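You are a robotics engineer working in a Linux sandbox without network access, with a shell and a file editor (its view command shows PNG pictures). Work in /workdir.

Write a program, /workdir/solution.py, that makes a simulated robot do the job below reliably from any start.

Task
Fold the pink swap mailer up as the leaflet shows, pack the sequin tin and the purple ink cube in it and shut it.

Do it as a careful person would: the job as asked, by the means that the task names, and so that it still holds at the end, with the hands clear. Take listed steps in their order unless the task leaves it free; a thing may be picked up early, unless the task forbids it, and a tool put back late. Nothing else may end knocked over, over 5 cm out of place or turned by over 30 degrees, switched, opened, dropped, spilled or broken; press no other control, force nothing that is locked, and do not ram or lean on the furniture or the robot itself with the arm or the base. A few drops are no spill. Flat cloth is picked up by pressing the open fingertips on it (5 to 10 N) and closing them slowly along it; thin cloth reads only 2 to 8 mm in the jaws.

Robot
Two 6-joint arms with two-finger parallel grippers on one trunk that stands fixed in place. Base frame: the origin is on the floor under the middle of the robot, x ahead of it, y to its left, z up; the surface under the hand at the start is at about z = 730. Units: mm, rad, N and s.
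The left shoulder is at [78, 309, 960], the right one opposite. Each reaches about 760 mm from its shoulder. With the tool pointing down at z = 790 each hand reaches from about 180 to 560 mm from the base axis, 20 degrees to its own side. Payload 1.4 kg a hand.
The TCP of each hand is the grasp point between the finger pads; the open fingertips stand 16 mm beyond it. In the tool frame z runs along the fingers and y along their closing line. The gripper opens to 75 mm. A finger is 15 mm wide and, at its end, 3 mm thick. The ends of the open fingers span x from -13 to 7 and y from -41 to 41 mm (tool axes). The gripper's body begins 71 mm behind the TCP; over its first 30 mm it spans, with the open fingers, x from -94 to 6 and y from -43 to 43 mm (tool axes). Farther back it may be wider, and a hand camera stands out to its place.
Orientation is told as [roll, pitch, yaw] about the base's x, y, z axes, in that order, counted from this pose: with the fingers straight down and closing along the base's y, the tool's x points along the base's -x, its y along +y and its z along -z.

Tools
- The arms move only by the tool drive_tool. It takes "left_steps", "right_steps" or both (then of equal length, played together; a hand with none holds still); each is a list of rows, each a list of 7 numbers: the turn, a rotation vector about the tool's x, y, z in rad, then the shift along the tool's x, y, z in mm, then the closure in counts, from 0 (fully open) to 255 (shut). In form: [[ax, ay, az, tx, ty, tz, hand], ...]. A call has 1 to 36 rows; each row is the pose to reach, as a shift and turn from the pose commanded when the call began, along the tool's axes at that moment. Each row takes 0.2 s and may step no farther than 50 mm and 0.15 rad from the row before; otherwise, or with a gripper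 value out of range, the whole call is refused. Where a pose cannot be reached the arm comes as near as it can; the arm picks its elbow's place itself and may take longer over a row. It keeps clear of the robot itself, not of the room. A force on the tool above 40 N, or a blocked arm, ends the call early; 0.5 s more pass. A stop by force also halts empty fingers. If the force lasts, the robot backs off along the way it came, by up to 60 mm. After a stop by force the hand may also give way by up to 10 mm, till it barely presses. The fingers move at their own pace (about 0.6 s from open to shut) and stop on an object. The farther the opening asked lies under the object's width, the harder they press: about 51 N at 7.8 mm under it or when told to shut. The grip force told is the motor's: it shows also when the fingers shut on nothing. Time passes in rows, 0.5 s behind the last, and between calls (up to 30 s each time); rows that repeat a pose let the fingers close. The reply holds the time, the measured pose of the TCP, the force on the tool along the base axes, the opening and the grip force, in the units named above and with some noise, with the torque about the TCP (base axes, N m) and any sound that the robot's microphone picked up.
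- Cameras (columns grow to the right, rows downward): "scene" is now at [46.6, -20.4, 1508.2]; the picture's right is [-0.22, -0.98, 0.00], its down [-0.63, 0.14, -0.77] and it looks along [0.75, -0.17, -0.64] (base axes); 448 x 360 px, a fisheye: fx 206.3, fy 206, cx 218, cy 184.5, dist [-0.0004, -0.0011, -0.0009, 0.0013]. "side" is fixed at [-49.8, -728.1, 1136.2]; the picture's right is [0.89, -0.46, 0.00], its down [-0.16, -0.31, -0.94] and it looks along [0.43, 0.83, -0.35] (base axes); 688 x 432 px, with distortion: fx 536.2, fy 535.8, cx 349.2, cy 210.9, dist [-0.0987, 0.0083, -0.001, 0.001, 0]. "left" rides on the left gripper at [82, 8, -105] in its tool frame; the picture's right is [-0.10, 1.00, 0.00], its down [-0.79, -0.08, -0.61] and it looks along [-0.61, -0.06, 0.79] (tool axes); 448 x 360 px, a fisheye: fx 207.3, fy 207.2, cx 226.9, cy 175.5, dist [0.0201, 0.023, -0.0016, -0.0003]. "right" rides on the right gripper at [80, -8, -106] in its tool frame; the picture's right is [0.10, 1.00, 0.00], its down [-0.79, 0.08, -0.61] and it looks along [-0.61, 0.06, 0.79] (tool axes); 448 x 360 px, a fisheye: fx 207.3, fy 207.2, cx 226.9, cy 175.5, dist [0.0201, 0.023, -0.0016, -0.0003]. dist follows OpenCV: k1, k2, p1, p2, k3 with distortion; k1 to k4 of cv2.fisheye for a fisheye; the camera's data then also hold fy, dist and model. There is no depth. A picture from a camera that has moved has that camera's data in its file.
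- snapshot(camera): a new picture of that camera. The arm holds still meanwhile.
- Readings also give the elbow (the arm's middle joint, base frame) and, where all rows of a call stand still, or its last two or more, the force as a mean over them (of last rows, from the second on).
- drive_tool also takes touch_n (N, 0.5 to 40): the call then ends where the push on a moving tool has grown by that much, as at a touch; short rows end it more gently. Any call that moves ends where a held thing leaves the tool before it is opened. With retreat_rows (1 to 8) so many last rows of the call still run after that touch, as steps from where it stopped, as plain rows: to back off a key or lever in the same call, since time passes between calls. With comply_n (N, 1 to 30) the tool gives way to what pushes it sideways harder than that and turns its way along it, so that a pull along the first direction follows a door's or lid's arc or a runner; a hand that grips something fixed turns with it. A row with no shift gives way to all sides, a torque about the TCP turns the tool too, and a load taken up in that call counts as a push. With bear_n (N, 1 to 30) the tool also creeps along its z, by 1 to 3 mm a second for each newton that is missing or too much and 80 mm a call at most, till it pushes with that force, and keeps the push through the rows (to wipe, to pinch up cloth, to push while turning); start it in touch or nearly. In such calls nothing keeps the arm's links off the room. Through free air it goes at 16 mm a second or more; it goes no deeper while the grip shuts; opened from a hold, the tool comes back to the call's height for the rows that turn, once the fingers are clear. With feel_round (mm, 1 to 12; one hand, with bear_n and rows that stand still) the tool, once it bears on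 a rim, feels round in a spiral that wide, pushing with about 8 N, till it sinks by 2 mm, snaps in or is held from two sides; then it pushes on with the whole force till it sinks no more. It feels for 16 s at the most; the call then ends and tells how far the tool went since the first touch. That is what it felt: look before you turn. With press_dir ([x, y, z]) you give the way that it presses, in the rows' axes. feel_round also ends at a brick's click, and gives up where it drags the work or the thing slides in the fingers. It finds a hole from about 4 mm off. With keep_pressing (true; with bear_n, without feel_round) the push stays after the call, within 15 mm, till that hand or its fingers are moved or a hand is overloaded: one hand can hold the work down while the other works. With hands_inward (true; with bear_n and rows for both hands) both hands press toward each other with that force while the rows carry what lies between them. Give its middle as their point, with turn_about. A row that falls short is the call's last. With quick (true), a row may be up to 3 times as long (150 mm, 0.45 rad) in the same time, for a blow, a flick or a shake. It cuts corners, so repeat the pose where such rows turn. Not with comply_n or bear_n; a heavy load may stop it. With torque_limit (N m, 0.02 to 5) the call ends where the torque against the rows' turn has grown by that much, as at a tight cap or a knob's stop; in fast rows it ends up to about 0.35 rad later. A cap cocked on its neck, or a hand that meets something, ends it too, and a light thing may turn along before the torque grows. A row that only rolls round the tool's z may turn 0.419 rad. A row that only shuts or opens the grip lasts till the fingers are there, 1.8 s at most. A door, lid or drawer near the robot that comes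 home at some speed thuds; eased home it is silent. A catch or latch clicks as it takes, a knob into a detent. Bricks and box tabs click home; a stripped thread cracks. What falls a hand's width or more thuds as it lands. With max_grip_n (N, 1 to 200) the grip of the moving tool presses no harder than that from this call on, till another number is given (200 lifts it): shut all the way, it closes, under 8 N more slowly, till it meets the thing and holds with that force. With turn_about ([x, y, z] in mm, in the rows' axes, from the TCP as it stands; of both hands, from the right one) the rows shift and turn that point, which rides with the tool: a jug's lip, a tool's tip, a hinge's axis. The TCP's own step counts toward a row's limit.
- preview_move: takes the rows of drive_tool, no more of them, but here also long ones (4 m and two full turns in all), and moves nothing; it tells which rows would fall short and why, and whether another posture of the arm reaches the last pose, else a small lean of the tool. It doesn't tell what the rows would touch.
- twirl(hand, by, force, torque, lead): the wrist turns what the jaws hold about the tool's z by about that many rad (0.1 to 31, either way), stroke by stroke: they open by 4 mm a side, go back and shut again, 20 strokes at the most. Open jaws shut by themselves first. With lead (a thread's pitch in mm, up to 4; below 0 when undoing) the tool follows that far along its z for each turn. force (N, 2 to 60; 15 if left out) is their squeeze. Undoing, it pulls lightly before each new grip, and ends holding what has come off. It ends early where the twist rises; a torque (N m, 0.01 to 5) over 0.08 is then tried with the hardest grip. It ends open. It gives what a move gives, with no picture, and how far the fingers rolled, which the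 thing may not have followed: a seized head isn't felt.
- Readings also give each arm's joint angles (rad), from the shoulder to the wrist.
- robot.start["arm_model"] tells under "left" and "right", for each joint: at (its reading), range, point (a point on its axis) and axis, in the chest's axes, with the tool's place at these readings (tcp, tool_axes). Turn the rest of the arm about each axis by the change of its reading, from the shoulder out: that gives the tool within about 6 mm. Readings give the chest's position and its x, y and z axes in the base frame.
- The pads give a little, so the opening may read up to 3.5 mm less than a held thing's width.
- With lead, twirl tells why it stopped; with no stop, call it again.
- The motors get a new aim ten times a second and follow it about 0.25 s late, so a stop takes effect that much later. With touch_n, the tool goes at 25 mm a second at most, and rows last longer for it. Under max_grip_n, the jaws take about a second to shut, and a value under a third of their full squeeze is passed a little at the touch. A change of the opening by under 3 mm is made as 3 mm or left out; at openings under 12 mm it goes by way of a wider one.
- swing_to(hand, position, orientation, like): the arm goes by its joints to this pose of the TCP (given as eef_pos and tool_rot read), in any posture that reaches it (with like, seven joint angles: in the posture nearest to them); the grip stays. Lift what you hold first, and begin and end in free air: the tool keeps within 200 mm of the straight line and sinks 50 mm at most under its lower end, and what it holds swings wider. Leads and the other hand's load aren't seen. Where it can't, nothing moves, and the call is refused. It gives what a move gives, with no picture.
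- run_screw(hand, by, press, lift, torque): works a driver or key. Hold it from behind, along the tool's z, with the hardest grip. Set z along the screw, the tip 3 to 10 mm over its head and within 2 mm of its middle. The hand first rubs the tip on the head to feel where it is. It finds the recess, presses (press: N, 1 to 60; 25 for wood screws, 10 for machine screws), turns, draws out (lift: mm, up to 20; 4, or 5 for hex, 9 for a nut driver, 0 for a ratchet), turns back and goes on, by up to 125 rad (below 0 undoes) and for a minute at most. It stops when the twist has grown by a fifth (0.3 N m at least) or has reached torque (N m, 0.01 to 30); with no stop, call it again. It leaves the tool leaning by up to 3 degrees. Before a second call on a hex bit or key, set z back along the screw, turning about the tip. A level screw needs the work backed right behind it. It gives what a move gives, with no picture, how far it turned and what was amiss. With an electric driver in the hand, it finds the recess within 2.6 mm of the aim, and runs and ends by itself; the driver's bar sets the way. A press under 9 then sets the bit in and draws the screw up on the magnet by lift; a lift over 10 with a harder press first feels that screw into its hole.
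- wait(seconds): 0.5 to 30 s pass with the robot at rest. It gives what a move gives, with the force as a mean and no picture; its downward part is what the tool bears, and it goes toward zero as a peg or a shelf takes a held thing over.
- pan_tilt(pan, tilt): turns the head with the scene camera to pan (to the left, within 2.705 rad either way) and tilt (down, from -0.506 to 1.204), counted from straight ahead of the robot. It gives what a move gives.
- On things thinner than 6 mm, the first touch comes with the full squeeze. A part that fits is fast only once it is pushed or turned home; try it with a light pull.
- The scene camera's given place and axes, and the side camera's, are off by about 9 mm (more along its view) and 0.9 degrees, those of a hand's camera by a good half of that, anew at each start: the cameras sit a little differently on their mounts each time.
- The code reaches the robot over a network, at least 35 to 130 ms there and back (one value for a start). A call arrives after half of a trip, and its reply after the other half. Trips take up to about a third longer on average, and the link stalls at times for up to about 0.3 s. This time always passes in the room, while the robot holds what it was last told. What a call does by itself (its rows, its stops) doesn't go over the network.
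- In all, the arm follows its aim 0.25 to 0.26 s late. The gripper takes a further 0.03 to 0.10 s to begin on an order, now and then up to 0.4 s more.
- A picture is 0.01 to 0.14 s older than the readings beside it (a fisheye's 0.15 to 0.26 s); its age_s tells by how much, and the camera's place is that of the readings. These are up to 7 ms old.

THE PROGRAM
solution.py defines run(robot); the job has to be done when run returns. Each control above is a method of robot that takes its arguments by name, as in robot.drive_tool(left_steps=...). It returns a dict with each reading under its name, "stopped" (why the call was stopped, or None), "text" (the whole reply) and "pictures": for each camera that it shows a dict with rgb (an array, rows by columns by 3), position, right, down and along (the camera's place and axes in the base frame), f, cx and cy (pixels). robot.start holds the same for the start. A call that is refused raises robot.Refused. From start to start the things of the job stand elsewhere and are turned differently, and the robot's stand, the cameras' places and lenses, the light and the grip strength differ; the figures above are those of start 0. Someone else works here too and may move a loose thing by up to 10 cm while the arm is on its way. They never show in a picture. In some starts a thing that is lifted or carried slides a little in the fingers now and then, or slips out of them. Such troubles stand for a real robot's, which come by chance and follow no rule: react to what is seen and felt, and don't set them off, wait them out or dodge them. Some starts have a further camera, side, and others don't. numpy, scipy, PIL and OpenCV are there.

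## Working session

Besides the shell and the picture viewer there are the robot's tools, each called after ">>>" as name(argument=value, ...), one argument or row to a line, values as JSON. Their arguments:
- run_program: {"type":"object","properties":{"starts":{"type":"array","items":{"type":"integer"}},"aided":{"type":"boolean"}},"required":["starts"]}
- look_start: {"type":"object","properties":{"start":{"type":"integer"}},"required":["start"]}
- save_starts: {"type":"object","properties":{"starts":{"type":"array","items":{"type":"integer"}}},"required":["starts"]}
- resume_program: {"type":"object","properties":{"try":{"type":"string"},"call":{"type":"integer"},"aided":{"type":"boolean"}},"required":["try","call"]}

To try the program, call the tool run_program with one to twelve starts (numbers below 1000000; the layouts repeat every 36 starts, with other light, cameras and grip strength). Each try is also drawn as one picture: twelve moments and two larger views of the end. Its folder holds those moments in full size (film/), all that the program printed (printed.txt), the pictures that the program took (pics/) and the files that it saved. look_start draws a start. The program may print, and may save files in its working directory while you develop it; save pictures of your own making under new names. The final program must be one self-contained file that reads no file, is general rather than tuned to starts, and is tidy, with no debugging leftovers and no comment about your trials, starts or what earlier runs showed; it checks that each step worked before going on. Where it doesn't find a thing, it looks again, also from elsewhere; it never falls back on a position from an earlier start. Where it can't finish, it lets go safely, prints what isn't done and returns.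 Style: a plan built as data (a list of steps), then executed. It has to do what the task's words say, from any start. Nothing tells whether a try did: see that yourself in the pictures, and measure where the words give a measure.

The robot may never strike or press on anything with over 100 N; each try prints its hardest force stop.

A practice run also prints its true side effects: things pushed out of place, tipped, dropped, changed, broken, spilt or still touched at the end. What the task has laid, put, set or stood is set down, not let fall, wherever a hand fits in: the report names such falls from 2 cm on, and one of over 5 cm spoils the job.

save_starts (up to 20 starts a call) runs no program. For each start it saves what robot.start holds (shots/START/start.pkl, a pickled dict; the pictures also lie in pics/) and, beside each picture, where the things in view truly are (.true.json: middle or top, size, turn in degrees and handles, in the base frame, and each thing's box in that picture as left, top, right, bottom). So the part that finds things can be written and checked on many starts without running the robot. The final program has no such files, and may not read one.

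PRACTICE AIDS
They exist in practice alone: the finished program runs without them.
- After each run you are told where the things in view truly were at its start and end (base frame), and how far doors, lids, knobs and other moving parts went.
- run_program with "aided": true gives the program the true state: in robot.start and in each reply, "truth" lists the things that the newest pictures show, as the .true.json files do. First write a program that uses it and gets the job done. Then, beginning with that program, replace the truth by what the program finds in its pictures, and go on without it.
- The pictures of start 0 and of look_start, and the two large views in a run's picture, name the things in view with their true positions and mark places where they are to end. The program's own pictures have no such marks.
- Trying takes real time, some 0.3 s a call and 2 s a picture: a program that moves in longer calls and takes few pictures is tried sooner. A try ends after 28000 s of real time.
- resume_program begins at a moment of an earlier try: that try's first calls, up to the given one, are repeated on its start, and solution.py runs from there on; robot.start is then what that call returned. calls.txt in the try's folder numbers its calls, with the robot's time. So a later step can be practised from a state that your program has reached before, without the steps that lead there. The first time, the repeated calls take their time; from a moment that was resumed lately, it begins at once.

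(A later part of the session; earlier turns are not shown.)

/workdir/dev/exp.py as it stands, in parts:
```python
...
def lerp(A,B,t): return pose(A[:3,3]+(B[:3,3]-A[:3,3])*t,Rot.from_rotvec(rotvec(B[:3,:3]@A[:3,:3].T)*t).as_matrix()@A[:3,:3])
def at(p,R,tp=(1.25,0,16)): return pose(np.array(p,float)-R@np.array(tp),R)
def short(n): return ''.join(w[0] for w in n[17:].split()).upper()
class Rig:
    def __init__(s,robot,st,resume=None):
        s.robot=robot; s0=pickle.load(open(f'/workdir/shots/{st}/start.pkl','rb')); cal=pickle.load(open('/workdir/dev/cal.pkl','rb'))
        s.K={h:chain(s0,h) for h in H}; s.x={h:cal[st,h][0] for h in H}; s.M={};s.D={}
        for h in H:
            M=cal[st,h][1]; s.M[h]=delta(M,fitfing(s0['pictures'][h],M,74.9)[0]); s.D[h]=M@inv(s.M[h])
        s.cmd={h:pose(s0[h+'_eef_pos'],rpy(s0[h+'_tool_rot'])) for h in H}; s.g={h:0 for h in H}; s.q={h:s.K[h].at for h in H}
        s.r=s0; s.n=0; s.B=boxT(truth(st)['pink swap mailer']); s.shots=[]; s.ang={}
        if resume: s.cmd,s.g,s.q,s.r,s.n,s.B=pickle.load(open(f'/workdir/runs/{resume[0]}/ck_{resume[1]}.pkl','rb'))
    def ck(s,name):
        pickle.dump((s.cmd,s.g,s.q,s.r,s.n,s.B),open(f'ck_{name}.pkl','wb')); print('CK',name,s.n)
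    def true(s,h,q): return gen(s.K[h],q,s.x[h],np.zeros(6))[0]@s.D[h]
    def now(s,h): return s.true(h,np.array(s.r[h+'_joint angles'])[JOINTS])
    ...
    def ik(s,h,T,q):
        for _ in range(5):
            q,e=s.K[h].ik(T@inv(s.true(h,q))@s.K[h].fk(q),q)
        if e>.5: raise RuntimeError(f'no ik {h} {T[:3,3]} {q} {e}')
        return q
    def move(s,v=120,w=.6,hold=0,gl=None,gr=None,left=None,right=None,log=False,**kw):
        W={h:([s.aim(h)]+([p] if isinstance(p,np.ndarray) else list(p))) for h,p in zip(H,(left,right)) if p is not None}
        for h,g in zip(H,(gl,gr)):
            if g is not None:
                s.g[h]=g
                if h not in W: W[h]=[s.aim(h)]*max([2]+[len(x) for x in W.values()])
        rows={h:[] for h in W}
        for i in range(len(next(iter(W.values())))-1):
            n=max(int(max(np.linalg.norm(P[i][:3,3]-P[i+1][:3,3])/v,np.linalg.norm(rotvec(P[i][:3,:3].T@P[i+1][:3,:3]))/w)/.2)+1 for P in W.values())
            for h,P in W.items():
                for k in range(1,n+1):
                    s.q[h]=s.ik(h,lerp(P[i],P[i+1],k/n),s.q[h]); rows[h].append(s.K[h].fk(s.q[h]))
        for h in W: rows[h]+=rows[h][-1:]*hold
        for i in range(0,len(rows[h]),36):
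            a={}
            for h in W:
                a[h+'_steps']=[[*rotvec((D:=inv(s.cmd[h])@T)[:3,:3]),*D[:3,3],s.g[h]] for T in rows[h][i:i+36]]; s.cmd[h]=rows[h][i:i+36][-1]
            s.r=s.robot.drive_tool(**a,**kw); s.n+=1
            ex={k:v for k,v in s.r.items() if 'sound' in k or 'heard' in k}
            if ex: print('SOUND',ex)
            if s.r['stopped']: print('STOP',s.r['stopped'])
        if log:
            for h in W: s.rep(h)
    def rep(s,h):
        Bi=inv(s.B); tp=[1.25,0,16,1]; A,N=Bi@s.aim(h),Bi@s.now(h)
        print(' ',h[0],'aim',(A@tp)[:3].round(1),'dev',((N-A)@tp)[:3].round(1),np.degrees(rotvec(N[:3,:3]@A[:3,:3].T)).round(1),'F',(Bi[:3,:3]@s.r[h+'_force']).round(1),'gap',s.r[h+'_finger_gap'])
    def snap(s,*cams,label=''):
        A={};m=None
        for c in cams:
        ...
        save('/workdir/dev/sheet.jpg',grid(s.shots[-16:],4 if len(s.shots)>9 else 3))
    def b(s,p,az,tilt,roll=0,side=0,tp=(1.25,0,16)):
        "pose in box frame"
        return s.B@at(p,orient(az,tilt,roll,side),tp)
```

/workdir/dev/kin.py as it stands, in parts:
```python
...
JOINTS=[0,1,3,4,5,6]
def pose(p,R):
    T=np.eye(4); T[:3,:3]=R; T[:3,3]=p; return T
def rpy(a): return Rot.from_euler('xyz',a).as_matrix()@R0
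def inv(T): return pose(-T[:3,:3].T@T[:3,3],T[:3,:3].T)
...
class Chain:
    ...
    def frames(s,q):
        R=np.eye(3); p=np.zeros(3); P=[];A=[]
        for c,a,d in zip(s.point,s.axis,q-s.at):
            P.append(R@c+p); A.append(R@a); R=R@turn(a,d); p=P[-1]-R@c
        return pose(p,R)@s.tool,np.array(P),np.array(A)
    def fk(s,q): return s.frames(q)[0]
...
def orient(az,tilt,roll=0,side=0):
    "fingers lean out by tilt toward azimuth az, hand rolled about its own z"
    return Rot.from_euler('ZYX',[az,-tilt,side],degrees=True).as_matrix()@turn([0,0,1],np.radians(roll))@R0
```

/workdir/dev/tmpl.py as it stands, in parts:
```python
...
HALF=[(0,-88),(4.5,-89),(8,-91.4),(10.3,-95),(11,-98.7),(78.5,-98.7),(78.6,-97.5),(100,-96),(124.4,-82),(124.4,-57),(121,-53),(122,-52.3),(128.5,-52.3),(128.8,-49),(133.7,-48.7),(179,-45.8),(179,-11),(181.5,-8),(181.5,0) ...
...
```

View /workdir/dev/sheet.jpg

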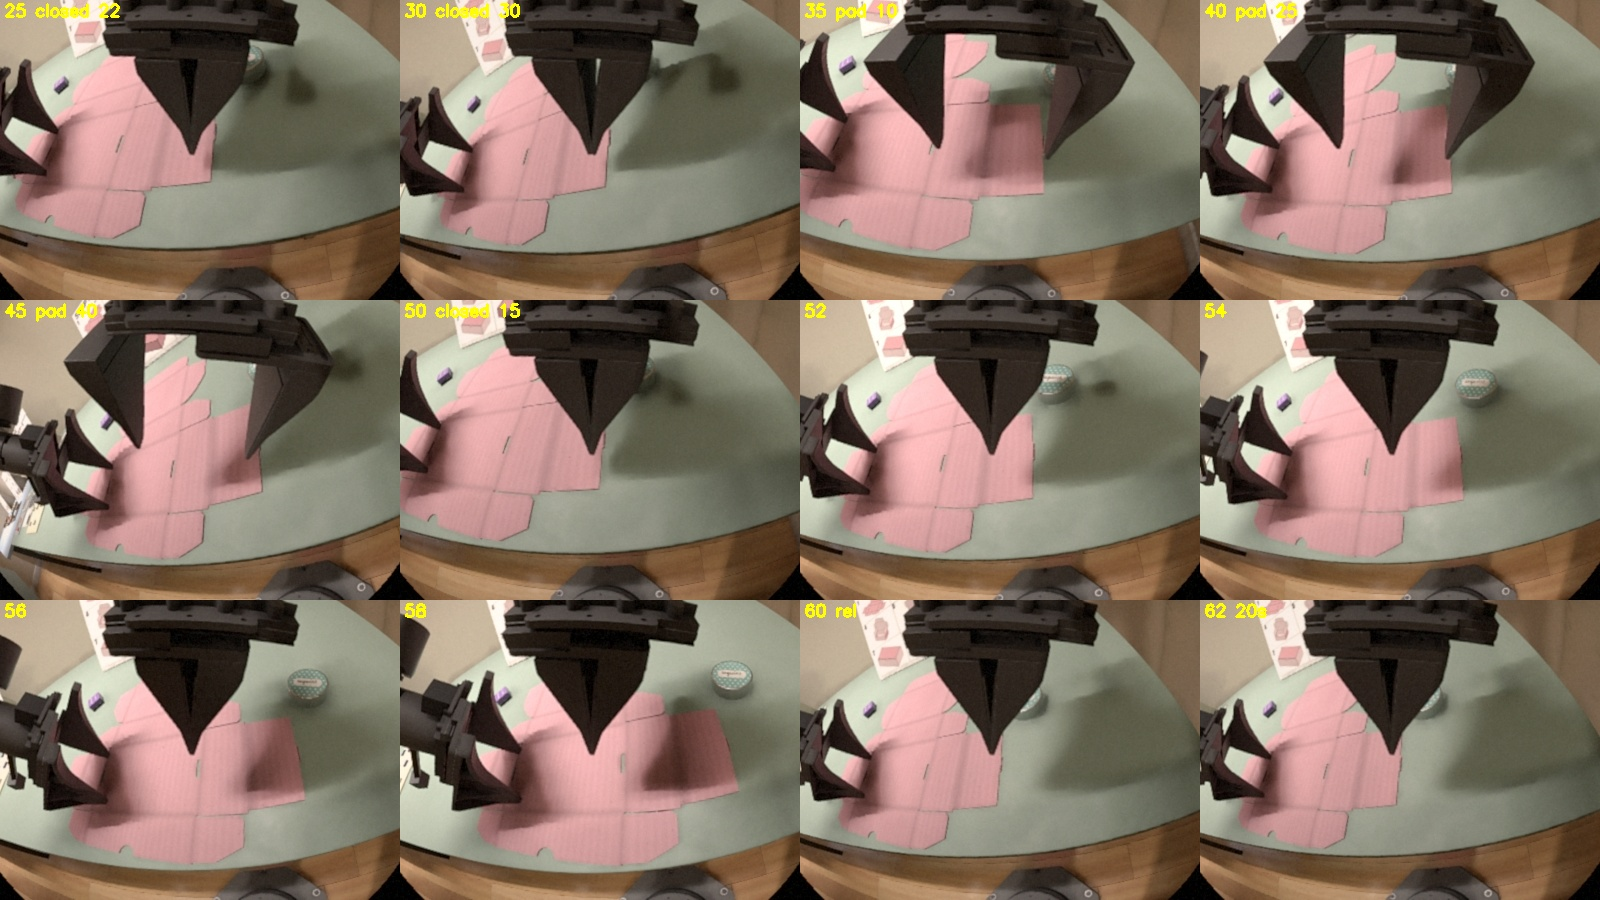

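```bash
cd /workdir/dev; python3 - <<'EOF'
s=open('exp.py').read()
s=s.replace("class Rig:","""KP=np.array([80,80,80,10,10,10.])*1000
class W(np.ndarray):
    f=np.zeros(3); tp=np.array([1.25,0,16])
class Rig:""")
s=s.replace("s.q[h]=s.ik(h,lerp(P[i],P[i+1],k/n),s.q[h]); rows[h].append(s.K[h].fk(s.q[h]))",
"""s.q[h]=s.ik(h,lerp(P[i],P[i+1],k/n),s.q[h])
                    f1=getattr(P[i+1],'f',np.zeros(3)) if not (len(P)>1 and P[0] is P[1]) else s.f[h]
                    s.f[h]=s.f[h]+(f1-s.f[h])/(n-k+1)
                    F,PP,A=s.K[h].frames(s.q[h]); c=F[:3,3]+F[:3,:3]@getattr(P[i+1],'tp',[1.25,0,16])
                    s.qc[h]=s.q[h]+np.cross(A,c-PP)@s.f[h]/KP
                    rows[h].append(s.K[h].fk(s.qc[h]))""")
s=s.replace("s.r=s0; s.n=0;","s.f={h:np.zeros(3) for h in H}; s.qc=dict(s.q); s.r=s0; s.n=0;")
s=s.replace("if resume: s.cmd,s.g,s.q,s.r,s.n,s.B=pickle.load(open(f'/workdir/runs/{resume[0]}/ck_{resume[1]}.pkl','rb'))","if resume:\n            s.cmd,s.g,s.q,s.r,s.n,s.B,*f=pickle.load(open(f'/workdir/runs/{resume[0]}/ck_{resume[1]}.pkl','rb'))\n            if f: s.f=f[0]").replace("s.r,s.n,s.B),open","s.r,s.n,s.B,s.f),open")
s=s.replace("if s.r['stopped']: print('STOP',s.r['stopped'])","""if s.r['stopped']:
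                print('STOP',s.r['stopped'])
                for h in H: s.cmd[h]=pose(s.r[h+'_eef_pos'],rpy(s.r[h+'_tool_rot'])); s.q[h]=np.array(s.r[h+'_joint angles'])[JOINTS]; s.f[h]=np.zeros(3)
                break""")
s=s.replace("    def rep(s,h):\n","""    def rep(s,h):
        q=np.array(s.r[h+'_joint angles'])[JOINTS]; F,P,A=s.K[h].frames(q)
        open('/workdir/dev/stiff.txt','a').write(' '.join(map(str,np.r_[q-s.qc[h],np.cross(A,F[:3,3]-P)@s.r[h+'_force']/1000+A@s.r[h+'_wrist_torque']]))+'\\n')
""")
s=s.replace("def b(s,p,az,tilt,roll=0,side=0,tp=(1.25,0,16)):","def b(s,p,az,tilt,roll=0,side=0,tp=(1.25,0,16),f=(0,0,0)):").replace("return s.B@at(p,orient(az,tilt,roll,side),tp)","T=(s.B@at(p,orient(az,tilt,roll,side),tp)).view(W); T.f=s.B[:3,:3]@f; T.tp=np.array(tp); return T")
s=s.replace("W={h:","WP={h:").replace("in W.values()","in WP.values()").replace("not in W:","not in WP:").replace("W[h]=","WP[h]=").replace("in W}","in WP}").replace("iter(W.","iter(WP.").replace("in W.items","in WP.items").replace("in W:","in WP:")
open('exp.py','w').write(s)
EOF
cd /workdir; cat > solution.py <<'EOF'
import sys; sys.path.insert(0,'/workdir/dev')
from exp import *
def run(robot):
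    R=Rig(robot,8,('007_start8','held'))
    R.move(left=[R.b([-30,0,20],20,25),R.b([-60,0,20],20,30),R.b([-60,0,3],20,30),R.b([-60,0,3],20,30,f=(0,0,-14))],v=50,hold=2,log=True)
    def test(name,tilt,g,ty,N,rel=True):
        P=lambda x,z,f=(0,0,0),t=tilt:R.b([x,-25,z],180,t,-90,tp=(1.25,ty,16),f=f)
        z0=np.sin(np.radians(tilt))*(4.8 if g else 2.4)
        R.move(right=[P(183,40)],gr=g)
        R.move(right=[P(183,z0),P(183,z0,(0,0,-1.5)),P(179,z0,(-1.5,0,-1)),P(179,z0,(-N,0,-1))],v=30,hold=2,log=True)
        R.move(right=[P(179,z0,(-N,0,1)),P(176,25,(-N,0,1))],v=20,hold=2,log=True)
        R.snap('right',label=name)
        if rel: R.move(right=[P(195,18)],v=40)
        return P
    test('closed 12',12,255,2.3,4)
    test('closed 20',20,255,2.3,4)
    test('pad 10',10,0,-37.5,4)
    test('pad 40',40,0,-37.5,4)
    P=test('pad 25',25,0,-37.5,4,False)
    for x,z in ((160,45),(130,60),(100,65),(70,60)):
        R.move(right=P(x,z,(-1,0,.5),40),v=30,hold=2,log=True)
        R.snap('right')
    R.move(right=[P(190,65,t=40)],v=60)
    R.snap('right',label='rel')
    robot.wait(seconds=20);R.n+=1
    R.snap('right',label='20s')
EOF
```

```text
(no output)
```

>>> resume_program(
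  try="007_start8",
  call=20,
  aided=true,
)

```text
start 8: the program crashed; ended at 23 s after 1 calls; force stops 0; side effects: swap box is still touched; picture: runs/010_start8/film.png
truly, at the start (base frame, mm): pink swap mailer middle [347.0, 42.0, 731.0], turned -96.0 degrees; sequin tin middle [397.0, -184.0, 739.0], turned -117.0 degrees; pink swap mailer inside top [351.0, 42.0, 732.0], turned -96.0 degrees; purple ink cube middle [545.0, 195.0, 739.0], turned 31.0 degrees; pink swap mailer right inner wall middle [331.0, -114.0, 731.0], turned to -0.0 degrees (shut 90.0, open 0.0); pink swap mailer right wall top middle [334.0, -88.0, 731.0], turned to -0.0 degrees (shut 90.0, open 0.0); pink swap mailer right outer wall middle [336.0, -62.0, 731.0], turned to -0.0 degrees (shut 90.0, open 0.0); pink swap mailer left inner wall middle [363.0, 198.0, 731.0], turned to -0.0 degrees (shut 90.0, open 0.0); pink swap mailer left wall top middle [360.0, 173.0, 731.0], turned to -0.0 degrees (shut 90.0, open 0.0); pink swap mailer right front ear middle [264.0, -50.0, 731.0], turned to -0.0 degrees (shut 90.0, open 0.0); pink swap mailer left outer wall middle [357.0, 147.0, 731.0], turned to -0.0 degrees (shut 90.0, open 0.0); pink swap mailer left front ear middle [284.0, 149.0, 731.0], turned to -0.0 degrees (shut 90.0, open 0.0); pink swap mailer right back ear middle [410.0, -65.0, 731.0], turned to 0.0 degrees (shut 90.0, open 0.0); pink swap mailer left back ear middle [430.0, 134.0, 731.0], turned to 0.0 degrees (shut 90.0, open 0.0); pink swap mailer front wall middle [273.0, 50.0, 731.0], turned to 0.0 degrees (shut 90.0, open 0.0); pink swap mailer right lid wing middle [488.0, -63.0, 731.0], turned to 0.0 degrees (shut 90.0, open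 0.0)
truly, at the end (base frame, mm): pink swap mailer middle [342.0, 34.0, 731.0], turned -96.0 degrees; sequin tin middle [397.0, -184.0, 739.0], turned -117.0 degrees; pink swap mailer inside top [346.0, 34.0, 732.0], turned -96.0 degrees; purple ink cube middle [545.0, 195.0, 739.0], turned 31.0 degrees; pink swap mailer left outer wall middle [354.0, 139.0, 731.0], turned to 0.0 degrees (shut 90.0, open 0.0); pink swap mailer right inner wall middle [326.0, -122.0, 731.0], turned to -0.0 degrees (shut 90.0, open 0.0); pink swap mailer front wall middle [268.0, 42.0, 731.0], turned to 0.0 degrees (shut 90.0, open 0.0); pink swap mailer back wall middle [417.0, 26.0, 731.0], turned to -0.0 degrees (shut 90.0, open 0.0); pink swap mailer right wall top middle [328.0, -96.0, 731.0], turned to -0.0 degrees (shut 90.0, open 0.0); pink swap mailer left wall top middle [357.0, 165.0, 731.0], turned to -0.0 degrees (shut 90.0, open 0.0); pink swap mailer left front ear middle [280.0, 142.0, 731.0], turned to 0.0 degrees (shut 90.0, open 0.0); pink swap mailer left back ear middle [426.0, 126.0, 731.0], turned to 0.0 degrees (shut 90.0, open 0.0); pink swap mailer right outer wall middle [331.0, -70.0, 731.0], turned to 0.0 degrees (shut 90.0, open 0.0); pink swap mailer left inner wall middle [359.0, 190.0, 731.0], turned to -0.0 degrees (shut 90.0, open 0.0); pink swap mailer right back ear middle [405.0, -73.0, 731.0], turned to 0.0 degrees (shut 90.0, open 0.0); pink swap mailer right front ear middle [259.0, -57.0, 731.0], turned to 0.0 degrees (shut 90.0, open 0.0)
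truly, parts that move: pink swap mailer right inner wall turns from 90 (shut) to 0 (open) degrees: -0 at the start, -0 to -0 on the way, -0 at the end; pink swap mailer right wall top turns from 90 (shut) to 0 (open) degrees: -0 at the start, -0 to -0 on the way, -0 at the end; pink swap mailer right outer wall turns from 90 (shut) to 0 (open) degrees: -0 at the start, -0 to -0 on the way, 0 at the end; pink swap mailer left inner wall turns from 90 (shut) to 0 (open) degrees: -0 at the start, -0 to -0 on the way, -0 at the end; pink swap mailer left wall top turns from 90 (shut) to 0 (open) degrees: -0 at the start, -0 to -0 on the way, -0 at the end; pink swap mailer right front ear turns from 90 (shut) to 0 (open) degrees: -0 at the start, -0 to -0 on the way, 0 at the end; pink swap mailer left outer wall turns from 90 (shut) to 0 (open) degrees: -0 at the start, -0 to -0 on the way, 0 at the end; pink swap mailer left front ear turns from 90 (shut) to 0 (open) degrees: -0 at the start, -0 to -0 on the way, 0 at the end
Traceback (most recent call last):
  File "solution.py", line 5, in run
    R.move(left=[R.b([-30,0,20],20,25),R.b([-60,0,20],20,30),R.b([-60,0,3],20,30),R.b([-60,0,3],20,30,f=(0,0,-14))],v=50,hold=2,log=True)
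    ~~~~~~^^^^^^^^^^^^^^^^^^^^^^^^^^^^^^^^^^^^^^^^^^^^^^^^^^^^^^^^^^^^^^^^^^^^^^^^^^^^^^^^^^^^^^^^^^^^^^^^^^^^^^^^^^^^^^^^^^^^^^^^^^^^^^^
  File "/workdir/dev/exp.py", line 58, in move
    s.r=s.robot.drive_tool(**a,**kw); s.n+=1
        ~~~~~~~~~~~~~~~~~~^^^^^^^^^^
Refused: row 10 steps farther than a row can; nothing moved
```

View /workdir/dev/sheet.jpg

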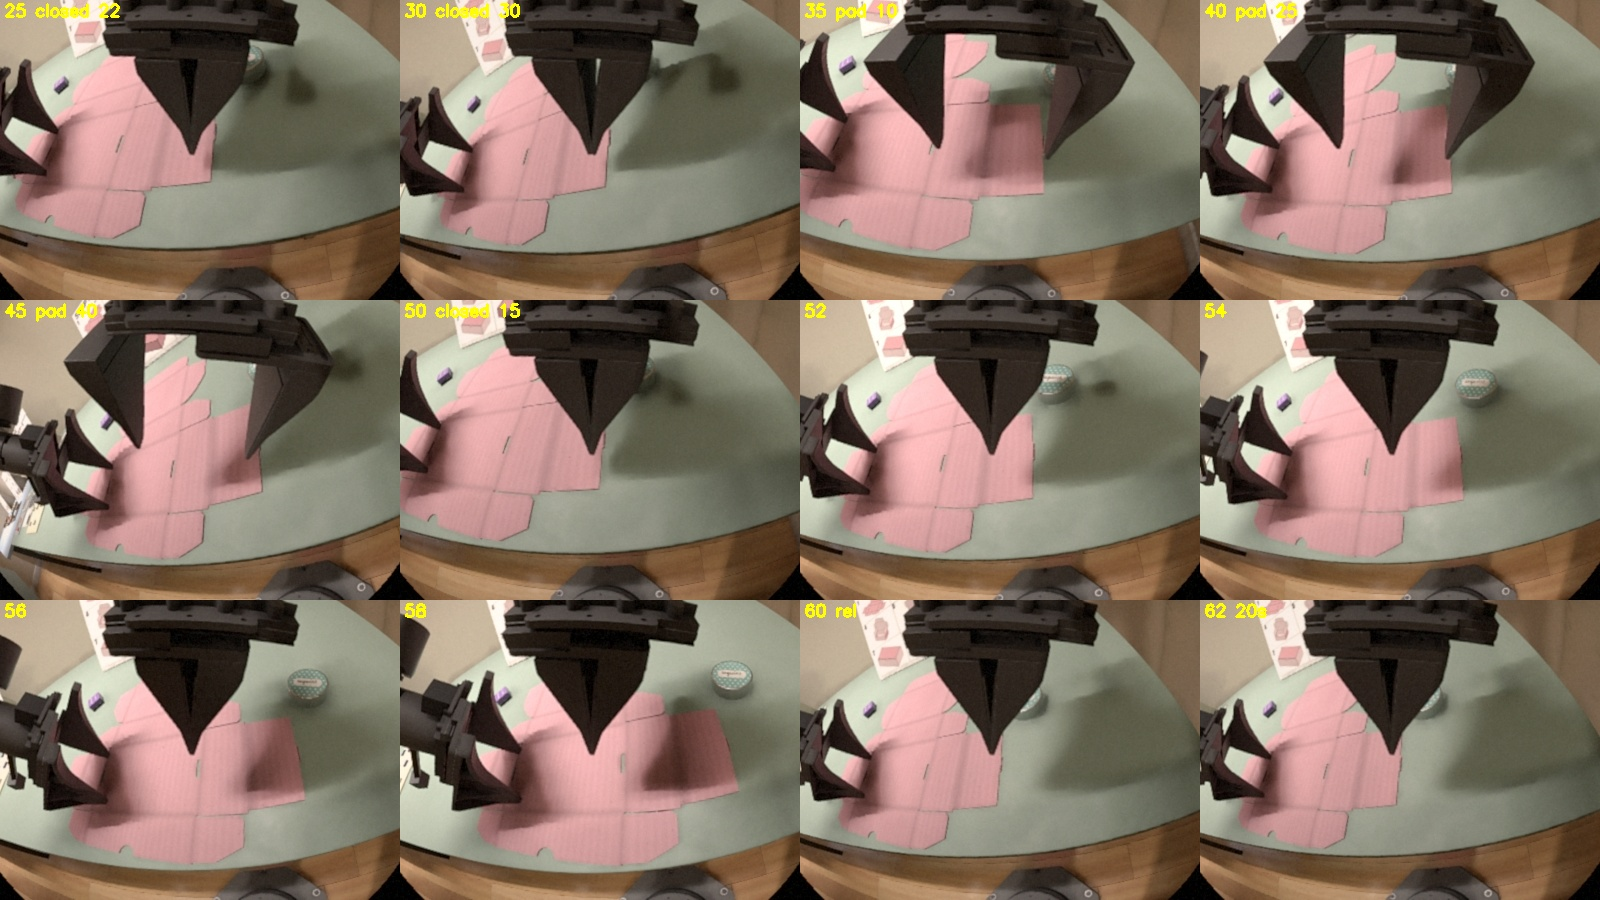

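```bash
cd /workdir/dev; python3 -c "
import numpy as np
d=np.loadtxt('stiff.txt')
for j in range(6):
    p=np.polyfit(d[:,j],d[:,6+j],1); print(j,p.round(2),np.std(d[:,6+j]-np.polyval(p,d[:,j])).round(2),np.ptp(d[:,6+j]).round(2))
"
```

```text
Traceback (most recent call last):
  File "<string>", line 3, in <module>
    d=np.loadtxt('stiff.txt')
FileNotFoundError: stiff.txt not found.
```

```bash
cd /workdir/dev; python3 - <<'EOF'
s=open('exp.py').read()
s=s.replace("            for h,P in WP.items():\n","            n=max([n]+[int(np.linalg.norm(getattr(P[i+1],'f',np.zeros(3))-s.f[h])/2.5)+1 for h,P in WP.items() if P[0] is not P[1]])\n            for h,P in WP.items():\n")
open('exp.py','w').write(s)
EOF
cat > dry.py <<'EOF'
import sys,os,runpy,io,contextlib; sys.path.insert(0,'/workdir/dev'); os.chdir('/tmp')
import exp,numpy as np
class Mock:
    def drive_tool(s,**k):
        for h in exp.H:
            if h+'_steps' in k:
                r=np.vstack([np.zeros(7),k[h+'_steps']]); d=np.diff(r,axis=0)
                assert np.linalg.norm(d[:,3:6],axis=1).max()<50 and np.linalg.norm(d[:,:3],axis=1).max()<.15,d
        return s.rig.r
    def wait(s,**k): return s.rig.r
    def pan_tilt(s,**k): return s.rig.r
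init=exp.Rig.__init__
def ini(s,robot,*a,**k): init(s,robot,*a,**k); robot.rig=s; s.r['stopped']=None
exp.Rig.__init__=ini; exp.Rig.snap=lambda s,*a,**k:None; exp.Rig.rep=lambda s,h:None
with contextlib.redirect_stdout(io.StringIO()): runpy.run_path('/workdir/solution.py')['run'](Mock())
print('dry ok')
EOF
python3 dry.py 2>&1 | tail -4
```

```text
dry ok
```

>>> resume_program(
  try="007_start8",
  call=20,
  aided=true,
)

```text
start 8: the program ran to its end; ended at 99 s after 37 calls; force stops 0; side effects: swap box is still touched; picture: runs/011_start8/film.png
truly, at the start (base frame, mm): pink swap mailer middle [347.0, 42.0, 731.0], turned -96.0 degrees; sequin tin middle [397.0, -184.0, 739.0], turned -117.0 degrees; pink swap mailer inside top [351.0, 42.0, 732.0], turned -96.0 degrees; purple ink cube middle [545.0, 195.0, 739.0], turned 31.0 degrees; pink swap mailer right inner wall middle [331.0, -114.0, 731.0], turned to -0.0 degrees (shut 90.0, open 0.0); pink swap mailer right wall top middle [334.0, -88.0, 731.0], turned to -0.0 degrees (shut 90.0, open 0.0); pink swap mailer right outer wall middle [336.0, -62.0, 731.0], turned to -0.0 degrees (shut 90.0, open 0.0); pink swap mailer left inner wall middle [363.0, 198.0, 731.0], turned to -0.0 degrees (shut 90.0, open 0.0); pink swap mailer left wall top middle [360.0, 173.0, 731.0], turned to -0.0 degrees (shut 90.0, open 0.0); pink swap mailer right front ear middle [264.0, -50.0, 731.0], turned to -0.0 degrees (shut 90.0, open 0.0); pink swap mailer left outer wall middle [357.0, 147.0, 731.0], turned to -0.0 degrees (shut 90.0, open 0.0); pink swap mailer left front ear middle [284.0, 149.0, 731.0], turned to -0.0 degrees (shut 90.0, open 0.0); pink swap mailer right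 back ear middle [410.0, -65.0, 731.0], turned to 0.0 degrees (shut 90.0, open 0.0); pink swap mailer left back ear middle [430.0, 134.0, 731.0], turned to 0.0 degrees (shut 90.0, open 0.0); pink swap mailer front wall middle [273.0, 50.0, 731.0], turned to 0.0 degrees (shut 90.0, open 0.0); pink swap mailer right lid wing middle [488.0, -63.0, 731.0], turned to 0.0 degrees (shut 90.0, open 0.0)
truly, at the end (base frame, mm): pink swap mailer middle [342.0, 34.0, 731.0], turned -96.0 degrees; sequin tin middle [397.0, -184.0, 739.0], turned -117.0 degrees; pink swap mailer inside top [346.0, 34.0, 732.0], turned -96.0 degrees; purple ink cube middle [545.0, 195.0, 739.0], turned 31.0 degrees; pink swap mailer left outer wall middle [354.0, 139.0, 731.0], turned to 0.0 degrees (shut 90.0, open 0.0); pink swap mailer left wall top middle [357.0, 165.0, 731.0], turned to -0.0 degrees (shut 90.0, open 0.0); pink swap mailer left front ear middle [280.0, 142.0, 731.0], turned to 0.0 degrees (shut 90.0, open 0.0); pink swap mailer left back ear middle [426.0, 126.0, 731.0], turned to 0.0 degrees (shut 90.0, open 0.0); pink swap mailer left inner wall middle [359.0, 190.0, 731.0], turned to -0.0 degrees (shut 90.0, open 0.0); pink swap mailer front wall middle [268.0, 42.0, 731.0], turned to 0.0 degrees (shut 90.0, open 0.0); pink swap mailer right inner wall middle [326.0, -122.0, 731.0], turned to 0.0 degrees (shut 90.0, open 0.0); pink swap mailer back wall middle [417.0, 26.0, 731.0], turned to -0.0 degrees (shut 90.0, open 0.0); pink swap mailer right wall top middle [328.0, -96.0, 731.0], turned to 0.0 degrees (shut 90.0, open 0.0); pink swap mailer right outer wall middle [331.0, -70.0, 731.0], turned to 0.0 degrees (shut 90.0, open 0.0); pink swap mailer right front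 ear middle [259.0, -58.0, 731.0], turned to 0.0 degrees (shut 90.0, open 0.0); pink swap mailer left lid wing middle [502.0, 107.0, 731.0], turned to 0.0 degrees (shut 90.0, open 0.0)
truly, parts that move: pink swap mailer right inner wall turns from 90 (shut) to 0 (open) degrees: -0 at the start, -0 to -0 on the way, 0 at the end; pink swap mailer right wall top turns from 90 (shut) to 0 (open) degrees: -0 at the start, -0 to -0 on the way, 0 at the end; pink swap mailer right outer wall turns from 90 (shut) to 0 (open) degrees: -0 at the start, -0 to 0.7 on the way, 0 at the end; pink swap mailer left inner wall turns from 90 (shut) to 0 (open) degrees: -0 at the start, -0 to -0 on the way, -0 at the end; pink swap mailer left wall top turns from 90 (shut) to 0 (open) degrees: -0 at the start, -0 to -0 on the way, -0 at the end; pink swap mailer right front ear turns from 90 (shut) to 0 (open) degrees: -0 at the start, -0 to -0 on the way, 0 at the end; pink swap mailer left outer wall turns from 90 (shut) to 0 (open) degrees: -0 at the start, -0 to -0 on the way, 0 at the end; pink swap mailer left front ear turns from 90 (shut) to 0 (open) degrees: -0 at the start, -0 to -0 on the way, 0 at the end
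  l aim [-60.   0.   3.] dev [-3.2 -0.7  0.7] [-0.   0.9  0.7] F [-1.4 -0.9 16.2] gap 75.0
  r aim [181.3 -25.    0.5] dev [-2.9  0.6 -0. ] [ 0.2  1.1 -0.1] F [2.7 0.2 0.2] gap 0.0
  r aim [178.2 -25.   24.5] dev [-18.5   8.4   4.8] [ 1.2  4.2 -0.2] F [-0.4  0.1  0. ] gap 0.0
25 closed 12 ([342.0, 34.0, 731.0], -96.0, 0) 
  r aim [181.2 -25.    0.9] dev [-14.3   5.7   4.9] [0.9 3.4 0.5] F [ 0.4 -0.3 -0.1] gap 0.0
  r aim [178.2 -25.   24.2] dev [-18.1   5.6   6.5] [1.  4.7 0.4] F [-0.1 -0.7 -0.8] gap 0.0
30 closed 20 ([342.0, 34.0, 731.0], -96.0, 0) 
  r aim [142.1 -25.    6.9] dev [-2.   0.   0.3] [-0.   0.7 -0.1] F [2.9 0.4 0.2] gap 75.0
  r aim [139.1 -25.   31.5] dev [-21.7   9.2   4.7] [ 1.5  4.9 -0.2] F [ 0.1  0.1 -0.3] gap 75.0
35 pad 10 ([342.0, 34.0, 731.0], -96.0, 0) 
  r aim [150.3 -25.   25.6] dev [-9.5  1.3  5.5] [0.7 2.5 0.7] F [ 1.6  0.5 -0.7] gap 75.0
  r aim [147.3 -25.   49.1] dev [-12.8   3.    9.9] [0.6 3.9 1.1] F [ 0.6 -0.5  0.2] gap 75.0
40 pad 40 ([342.0, 34.0, 731.0], -96.0, 0) 
  r aim [145.  -25.   16.9] dev [-16.1   6.1   8. ] [1.2 4.1 0.6] F [ 0.7 -0.1  0.4] gap 75.0
  r aim [142.  -25.   40.8] dev [-17.8   6.2   8.6] [0.8 4.8 0.5] F [-0.2  0.1 -0.4] gap 75.0
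45 pad 25 ([342.0, 34.0, 731.0], -96.0, 0) 
  r aim [131.3 -25.   69.1] dev [-4.8  2.   2.1] [0.2 1.1 0.3] F [ 0.   1.6 -0.4] gap 75.0
47  ([342.0, 34.0, 731.0], -96.0, 0) 
  r aim [101.3 -25.   84.1] dev [-4.   0.8  2.2] [0.1 1.3 0.3] F [ 0.1 -0.5 -1.4] gap 75.0
49  ([342.0, 34.0, 731.0], -96.0, 0) 
  r aim [ 71.3 -25.   89.1] dev [-3.9  0.3  5. ] [0.2 1.2 0.3] F [0.3 0.  0.3] gap 75.0
51  ([342.0, 34.0, 731.0], -96.0, 0) 
  r aim [ 41.3 -25.   84.1] dev [-4.3  0.6  5.2] [0.4 1.6 0.4] F [-0.2  0.2  0. ] gap 75.0
53  ([342.0, 34.0, 731.0], -96.0, 0) 
55 rel ([342.0, 34.0, 731.0], -96.0, 0) 
57 20s ([342.0, 34.0, 731.0], -96.0, 0)
```

```bash
cd /workdir/dev; python3 -c "
import numpy as np
np.set_printoptions(precision=3,suppress=True,linewidth=200)
d=np.loadtxt('stiff.txt')
print(d[[0,1,5,7,2,11]])
for j in range(6):
    p=np.polyfit(d[:,j],d[:,6+j],1); print(j,p.round(2),np.std(d[:,6+j]-np.polyval(p,d[:,j])).round(2),np.ptp(d[:,6+j]).round(2))
"
```

```text
[[ 0.001 -0.065 -0.03  -0.052 -0.046  0.01  -0.239 -4.786 -2.247 -0.138 -0.656  0.121]
 [-0.012  0.001  0.016  0.03   0.04  -0.013 -0.604  0.2    0.487  0.279  0.395 -0.134]
 [-0.012  0.002  0.015  0.054  0.045 -0.015 -0.687  0.28   0.616  0.381  0.411 -0.145]
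 [ 0.002 -0.     0.007 -0.006  0.01   0.005 -0.461  0.213  0.154  0.05   0.229 -0.04 ]
 [-0.002  0.008  0.001  0.     0.013  0.003  0.041 -0.031 -0.092 -0.044  0.017  0.048]
 [ 0.002  0.009 -0.004 -0.004  0.002  0.002 -0.363 -0.095 -0.495 -0.264  0.23  -0.032]]
0 [32.37 -0.07] 0.22 0.88
1 [66.92 -0.18] 0.32 5.25
2 [58.6  -0.11] 0.29 2.86
3 [5.27 0.05] 0.11 0.65
4 [10.94  0.01] 0.09 1.07
5 [ 8.65 -0.01] 0.03 0.27
```

```bash
cd /workdir; cat > solution.py <<'EOF'
import sys; sys.path.insert(0,'/workdir/dev')
from exp import *
import io,contextlib
def run(robot):
    R=Rig(robot,8,('007_start8','held'))
    R.move(left=[R.b([-30,0,20],20,25),R.b([-60,0,20],20,30),R.b([-60,0,3],20,30),R.b([-60,0,3],20,30,f=(0,0,-10))],v=50,hold=2)
    def test(tilt,g,ty,N):
        tp=(1.25,ty,16)
        P=lambda x,z,f=(0,0,0),t=tilt:R.b([x,-25,z],180,t,-90,tp=tp,f=f)
        z0=max(0,np.sin(np.radians(tilt)))*(4.8 if g==255 else 2.4)
        tip=lambda:(inv(R.B)@R.now('right')@[*tp,1])[[0,2]].round(1)
        R.move(right=[P(183,15)],gr=g)
        R.move(right=[P(183,z0),P(183,z0,(0,0,-2.5)),P(179,z0,(-3,0,-2.5)),P(179,z0,(-N,0,-1.5))],v=30)
        a=tip()
        R.move(right=[P(179,z0,(-N,0,0)),P(178,12,(-N,0,.5))],v=15)
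        b=tip()
        with contextlib.redirect_stdout(io.StringIO()): R.snap('right',label=f'{g} {tilt} {N}')
        print(g,tilt,N,a,b,[R.ang.get(k) for k in ('ROW','RWT','RIW')])
        R.move(right=[P(195,12)],v=60)
        if R.ang.get('ROW'): R.move(right=[P(190,20),P(172,20),P(172,2,(0,0,-2)),P(172,15)],v=80)
    for g,ty,ts in ((255,2.3,(0,6,12)),(0,-37.5,(4,10,18))):
        for t in ts:
            for N in (1,2,3.5,6): test(t,g,ty,N)
EOF
python3 dev/dry.py 2>&1 | tail -4
```

```text
dry ok
```

>>> resume_program(
  try="007_start8",
  call=20,
  aided=true,
)

```text
start 8: the program ran to its end; ended at 194 s after 137 calls; force stops 0; side effects: swap box is still touched; picture: runs/012_start8/film.png
truly, at the start (base frame, mm): pink swap mailer middle [347.0, 42.0, 731.0], turned -96.0 degrees; sequin tin middle [397.0, -184.0, 739.0], turned -117.0 degrees; pink swap mailer inside top [351.0, 42.0, 732.0], turned -96.0 degrees; purple ink cube middle [545.0, 195.0, 739.0], turned 31.0 degrees; pink swap mailer right inner wall middle [331.0, -114.0, 731.0], turned to -0.0 degrees (shut 90.0, open 0.0); pink swap mailer right wall top middle [334.0, -88.0, 731.0], turned to -0.0 degrees (shut 90.0, open 0.0); pink swap mailer right outer wall middle [336.0, -62.0, 731.0], turned to -0.0 degrees (shut 90.0, open 0.0); pink swap mailer left inner wall middle [363.0, 198.0, 731.0], turned to -0.0 degrees (shut 90.0, open 0.0); pink swap mailer left wall top middle [360.0, 173.0, 731.0], turned to -0.0 degrees (shut 90.0, open 0.0); pink swap mailer right front ear middle [264.0, -50.0, 731.0], turned to -0.0 degrees (shut 90.0, open 0.0); pink swap mailer left outer wall middle [357.0, 147.0, 731.0], turned to -0.0 degrees (shut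 90.0, open 0.0); pink swap mailer left front ear middle [284.0, 149.0, 731.0], turned to -0.0 degrees (shut 90.0, open 0.0); pink swap mailer right back ear middle [410.0, -65.0, 731.0], turned to 0.0 degrees (shut 90.0, open 0.0); pink swap mailer left back ear middle [430.0, 134.0, 731.0], turned to 0.0 degrees (shut 90.0, open 0.0); pink swap mailer front wall middle [273.0, 50.0, 731.0], turned to 0.0 degrees (shut 90.0, open 0.0); pink swap mailer right lid wing middle [488.0, -63.0, 731.0], turned to 0.0 degrees (shut 90.0, open 0.0)
truly, at the end (base frame, mm): pink swap mailer middle [344.0, 36.0, 731.0], turned -96.0 degrees; sequin tin middle [397.0, -184.0, 739.0], turned -117.0 degrees; pink swap mailer inside top [348.0, 35.0, 732.0], turned -96.0 degrees; purple ink cube middle [545.0, 195.0, 739.0], turned 31.0 degrees; pink swap mailer left outer wall middle [354.0, 140.0, 731.0], turned to 0.0 degrees (shut 90.0, open 0.0); pink swap mailer right inner wall middle [328.0, -121.0, 732.0], turned to 0.7 degrees (shut 90.0, open 0.0); pink swap mailer right wall top middle [330.0, -95.0, 731.0], turned to 0.6 degrees (shut 90.0, open 0.0); pink swap mailer right outer wall middle [333.0, -69.0, 731.0], turned to -0.0 degrees (shut 90.0, open 0.0); pink swap mailer left wall top middle [357.0, 166.0, 731.0], turned to -0.0 degrees (shut 90.0, open 0.0); pink swap mailer right front ear middle [260.0, -57.0, 731.0], turned to 0.0 degrees (shut 90.0, open 0.0); pink swap mailer left front ear middle [281.0, 143.0, 731.0], turned to 0.0 degrees (shut 90.0, open 0.0); pink swap mailer left back ear middle [427.0, 128.0, 731.0], turned to 0.0 degrees (shut 90.0, open 0.0); pink swap mailer left inner wall middle [360.0, 192.0, 731.0], turned to -0.0 degrees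 (shut 90.0, open 0.0); pink swap mailer front wall middle [269.0, 43.0, 731.0], turned to 0.0 degrees (shut 90.0, open 0.0); pink swap mailer back wall middle [418.0, 28.0, 731.0], turned to -0.0 degrees (shut 90.0, open 0.0); pink swap mailer right back ear middle [406.0, -72.0, 731.0], turned to 0.0 degrees (shut 90.0, open 0.0)
truly, parts that move: pink swap mailer right inner wall turns from 90 (shut) to 0 (open) degrees: -0 at the start, -0 to 8.1 on the way, 0.7 at the end; pink swap mailer right wall top turns from 90 (shut) to 0 (open) degrees: -0 at the start, -0 to 8.2 on the way, 0.6 at the end; pink swap mailer right outer wall turns from 90 (shut) to 0 (open) degrees: -0 at the start, -0 to 5.2 on the way, -0 at the end; pink swap mailer left inner wall turns from 90 (shut) to 0 (open) degrees: -0 at the start, -0 to -0 on the way, -0 at the end; pink swap mailer left wall top turns from 90 (shut) to 0 (open) degrees: -0 at the start, -0 to -0 on the way, -0 at the end; pink swap mailer right front ear turns from 90 (shut) to 0 (open) degrees: -0 at the start, -0 to -0 on the way, 0 at the end; pink swap mailer left outer wall turns from 90 (shut) to 0 (open) degrees: -0 at the start, -0 to -0 on the way, 0 at the end; pink swap mailer left front ear turns from 90 (shut) to 0 (open) degrees: -0 at the start, -0 to -0 on the way, 0 at the end
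255 0 1 [177.5  -0.7] [173.1  11.3] [1, 0, 0]
255 0 2 [176.1  -0.5] [175.6  10.8] [4, 2, 2]
255 0 3.5 [175.5  -0.2] [174.8  10.8] [3, 4, 3]
255 0 6 [176.2  -0.1] [174.4  11.5] [0, 8, 8]
255 6 1 [177.6   0. ] [174.6  11.5] [0, 1, 0]
255 6 2 [177.1   0.1] [176.2  10.7] [5, 2, 2]
255 6 3.5 [176.2   0.7] [175.7  11.7] [3, 4, 3]
255 6 6 [175.9   0. ] [174.6  12.2] [1, 6, 6]
255 12 1 [178.1   0.1] [174.7  11. ] [0, 1, 0]
255 12 2 [177.1   0.5] [176.3  10.9] [4, 2, 2]
255 12 3.5 [176.6   1. ] [164.9  15.3] [0, 1, 1]
255 12 6 [175.5   1. ] [174.3  12.1] [0, 7, 7]
0 4 1 [177.7   0. ] [177.   10.1] [4, 2, 1]
0 4 2 [176.9  -0.6] [176.3  10.3] [4, 2, 2]
0 4 3.5 [176.1  -0.3] [175.8  10.1] [4, 3, 2]
0 4 6 [175.5  -0.1] [174.7  10.5] [2, 5, 5]
0 10 1 [178.1   0.2] [174.   11.3] [0, 1, 1]
0 10 2 [177.2   0.2] [176.   10.4] [5, 2, 2]
0 10 3.5 [176.3   0.3] [176.   10.6] [3, 2, 2]
0 10 6 [175.5   0.4] [174.9  10.8] [1, 5, 5]
0 18 1 [178.2   0.3] [174.1  10.8] [0, 0, 0]
0 18 2 [177.2   0.6] [169.2  12.8] [0, 1, 1]
0 18 3.5 [176.1   0.6] [175.3  10.7] [4, 3, 3]
0 18 6 [176.1   0.6] [174.6  11.8] [1, 5, 5]
```

```bash
cd /workdir; cat > solution.py <<'EOF'
import sys; sys.path.insert(0,'/workdir/dev')
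from exp import *
def run(robot):
    R=Rig(robot,8,('007_start8','held'))
    R.move(left=[R.b([-30,0,20],20,25),R.b([-60,42,20],0,30)],gl=255)
    R.move(left=[R.b([-60,42,4],0,30),R.b([-60,42,4],0,30,f=(0,0,-12))],v=50)
    tp=(1.25,-2.3,16)
    P=lambda y,z,f=(0,0,0),t=4:R.b([30,y,z],90,t,90,tp=tp,f=f)
    def A(a,r,N=0,t=4,T=0):
        c,s=np.cos(np.radians(a)),np.sin(np.radians(a)); return P(-51-r*c,r*s+.3,(0,N*c+T*s,-N*s+T*c),t)
    R.move(right=[P(-103,60)],gr=255)
    R.move(right=[P(-103,15)])
    R.ck('front')
    R.move(right=[P(-103,0),P(-103,0,(0,0,-2.5)),P(-99,0,(0,3,-2.5)),P(-99,0,(0,3,-1.5))],v=30,log=True)
    R.move(right=[A(a,48,3,4+a/3) for a in (0,10,20,30)],v=15,log=True)
    R.snap('right','side')
    R.move(right=[A(a,48,3,4+a/3) for a in (40,50,60)],v=15,log=True)
    R.snap('right','side')
    R.move(right=[A(a,48,2,4+a/3) for a in (70,80,90)],v=15,log=True)
    R.snap('right','side')
    R.move(right=[P(-110,50,t=30)])
    R.snap('right','side',label='rel')
    robot.wait(seconds=20);R.n+=1
    R.snap('right','side',label='20s')
EOF
python3 dev/dry.py 2>&1 | tail -4
```

```text
dry ok
```

>>> resume_program(
  try="007_start8",
  call=20,
  aided=true,
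)

```text
start 8: the program ran to its end; ended at 63 s after 20 calls; force stops 0; side effects: swap box is still touched; picture: runs/013_start8/film.png
truly, at the start (base frame, mm): pink swap mailer middle [347.0, 42.0, 731.0], turned -96.0 degrees; sequin tin middle [397.0, -184.0, 739.0], turned -117.0 degrees; pink swap mailer inside top [351.0, 42.0, 732.0], turned -96.0 degrees; purple ink cube middle [545.0, 195.0, 739.0], turned 31.0 degrees; pink swap mailer right inner wall middle [331.0, -114.0, 731.0], turned to -0.0 degrees (shut 90.0, open 0.0); pink swap mailer right wall top middle [334.0, -88.0, 731.0], turned to -0.0 degrees (shut 90.0, open 0.0); pink swap mailer right outer wall middle [336.0, -62.0, 731.0], turned to -0.0 degrees (shut 90.0, open 0.0); pink swap mailer left inner wall middle [363.0, 198.0, 731.0], turned to -0.0 degrees (shut 90.0, open 0.0); pink swap mailer left wall top middle [360.0, 173.0, 731.0], turned to -0.0 degrees (shut 90.0, open 0.0); pink swap mailer right front ear middle [264.0, -50.0, 731.0], turned to -0.0 degrees (shut 90.0, open 0.0); pink swap mailer left outer wall middle [357.0, 147.0, 731.0], turned to -0.0 degrees (shut 90.0, open 0.0); pink swap mailer left front ear middle [284.0, 149.0, 731.0], turned to -0.0 degrees (shut 90.0, open 0.0); pink swap mailer right back ear middle [410.0, -65.0, 731.0], turned to 0.0 degrees (shut 90.0, open 0.0); pink swap mailer left back ear middle [430.0, 134.0, 731.0], turned to 0.0 degrees (shut 90.0, open 0.0); pink swap mailer front wall middle [273.0, 50.0, 731.0], turned to 0.0 degrees (shut 90.0, open 0.0); pink swap mailer right lid wing middle [488.0, -63.0, 731.0], turned to 0.0 degrees (shut 90.0, open 0.0)
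truly, at the end (base frame, mm): pink swap mailer middle [346.0, 34.0, 731.0], turned -96.0 degrees; sequin tin middle [397.0, -184.0, 739.0], turned -117.0 degrees; pink swap mailer inside top [350.0, 34.0, 732.0], turned -96.0 degrees; purple ink cube middle [545.0, 195.0, 739.0], turned 31.0 degrees; pink swap mailer left back ear middle [429.0, 126.0, 731.0], turned to 0.0 degrees (shut 90.0, open 0.0); pink swap mailer left outer wall middle [357.0, 138.0, 731.0], turned to 0.0 degrees (shut 90.0, open 0.0); pink swap mailer front wall middle [272.0, 42.0, 731.0], turned to -0.0 degrees (shut 90.0, open 0.0); pink swap mailer left wall top middle [359.0, 165.0, 731.0], turned to 0.0 degrees (shut 90.0, open 0.0); pink swap mailer back wall middle [420.0, 26.0, 731.0], turned to 0.0 degrees (shut 90.0, open 0.0); pink swap mailer right front ear middle [262.0, -58.0, 731.0], turned to 0.0 degrees (shut 90.0, open 0.0); pink swap mailer left inner wall middle [362.0, 190.0, 731.0], turned to 0.0 degrees (shut 90.0, open 0.0); pink swap mailer left lid wing middle [505.0, 108.0, 731.0], turned to 0.0 degrees (shut 90.0, open 0.0); pink swap mailer left front ear middle [283.0, 141.0, 731.0], turned to 0.0 degrees (shut 90.0, open 0.0); pink swap mailer lid middle [494.0, 19.0, 731.0], turned to -0.0 degrees (shut 90.0, open 0.0); pink swap mailer right outer wall middle [335.0, -70.0, 731.0], turned to -0.0 degrees (shut 90.0, open 0.0); pink swap mailer right wall top middle [332.0, -97.0, 731.0], turned to -0.0 degrees (shut 90.0, open 0.0)
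truly, parts that move: pink swap mailer right inner wall turns from 90 (shut) to 0 (open) degrees: -0 at the start, -0 to -0 on the way, -0 at the end; pink swap mailer right wall top turns from 90 (shut) to 0 (open) degrees: -0 at the start, -0 to -0 on the way, -0 at the end; pink swap mailer right outer wall turns from 90 (shut) to 0 (open) degrees: -0 at the start, -0 to -0 on the way, -0 at the end; pink swap mailer left inner wall turns from 90 (shut) to 0 (open) degrees: -0 at the start, -0 to -0 on the way, 0 at the end; pink swap mailer left wall top turns from 90 (shut) to 0 (open) degrees: -0 at the start, -0 to -0 on the way, 0 at the end; pink swap mailer right front ear turns from 90 (shut) to 0 (open) degrees: -0 at the start, -0 to -0 on the way, 0 at the end; pink swap mailer left outer wall turns from 90 (shut) to 0 (open) degrees: -0 at the start, -0 to -0 on the way, 0 at the end; pink swap mailer left front ear turns from 90 (shut) to 0 (open) degrees: -0 at the start, -0 to -0 on the way, 0 at the end
CK front 24
  r aim [  30.  -101.3   -0.2] dev [-0.4  6.4  0.3] [1.3 0.1 0. ] F [ 2.7 -1.2  1.1] gap 0.0
  r aim [ 30.  -94.8  23.7] dev [ 0.3 11.4 -1.2] [ 2.   0.1 -0.2] F [-1.1 -0.2 -0.7] gap 0.0
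28  ([346.0, 34.0, 731.0], -96.0, 0) 
  r aim [ 30.  -77.1  40.9] dev [ 2.5  2.3 -5.9] [-0.2 -0.2 -0.2] F [ 0.7  0.2 -0.7] gap 0.0
31  ([346.0, 34.0, 731.0], -96.0, 0) 
  r aim [ 30.  -52.9  47. ] dev [ 0.7 -3.4 -5.9] [-1.6  0.1 -0. ] F [-1.3  0.2 -0.3] gap 0.0
34  ([346.0, 34.0, 731.0], -96.0, 0) 
37 rel ([346.0, 34.0, 731.0], -96.0, 0) 
40 20s ([346.0, 34.0, 731.0], -96.0, 0)
```

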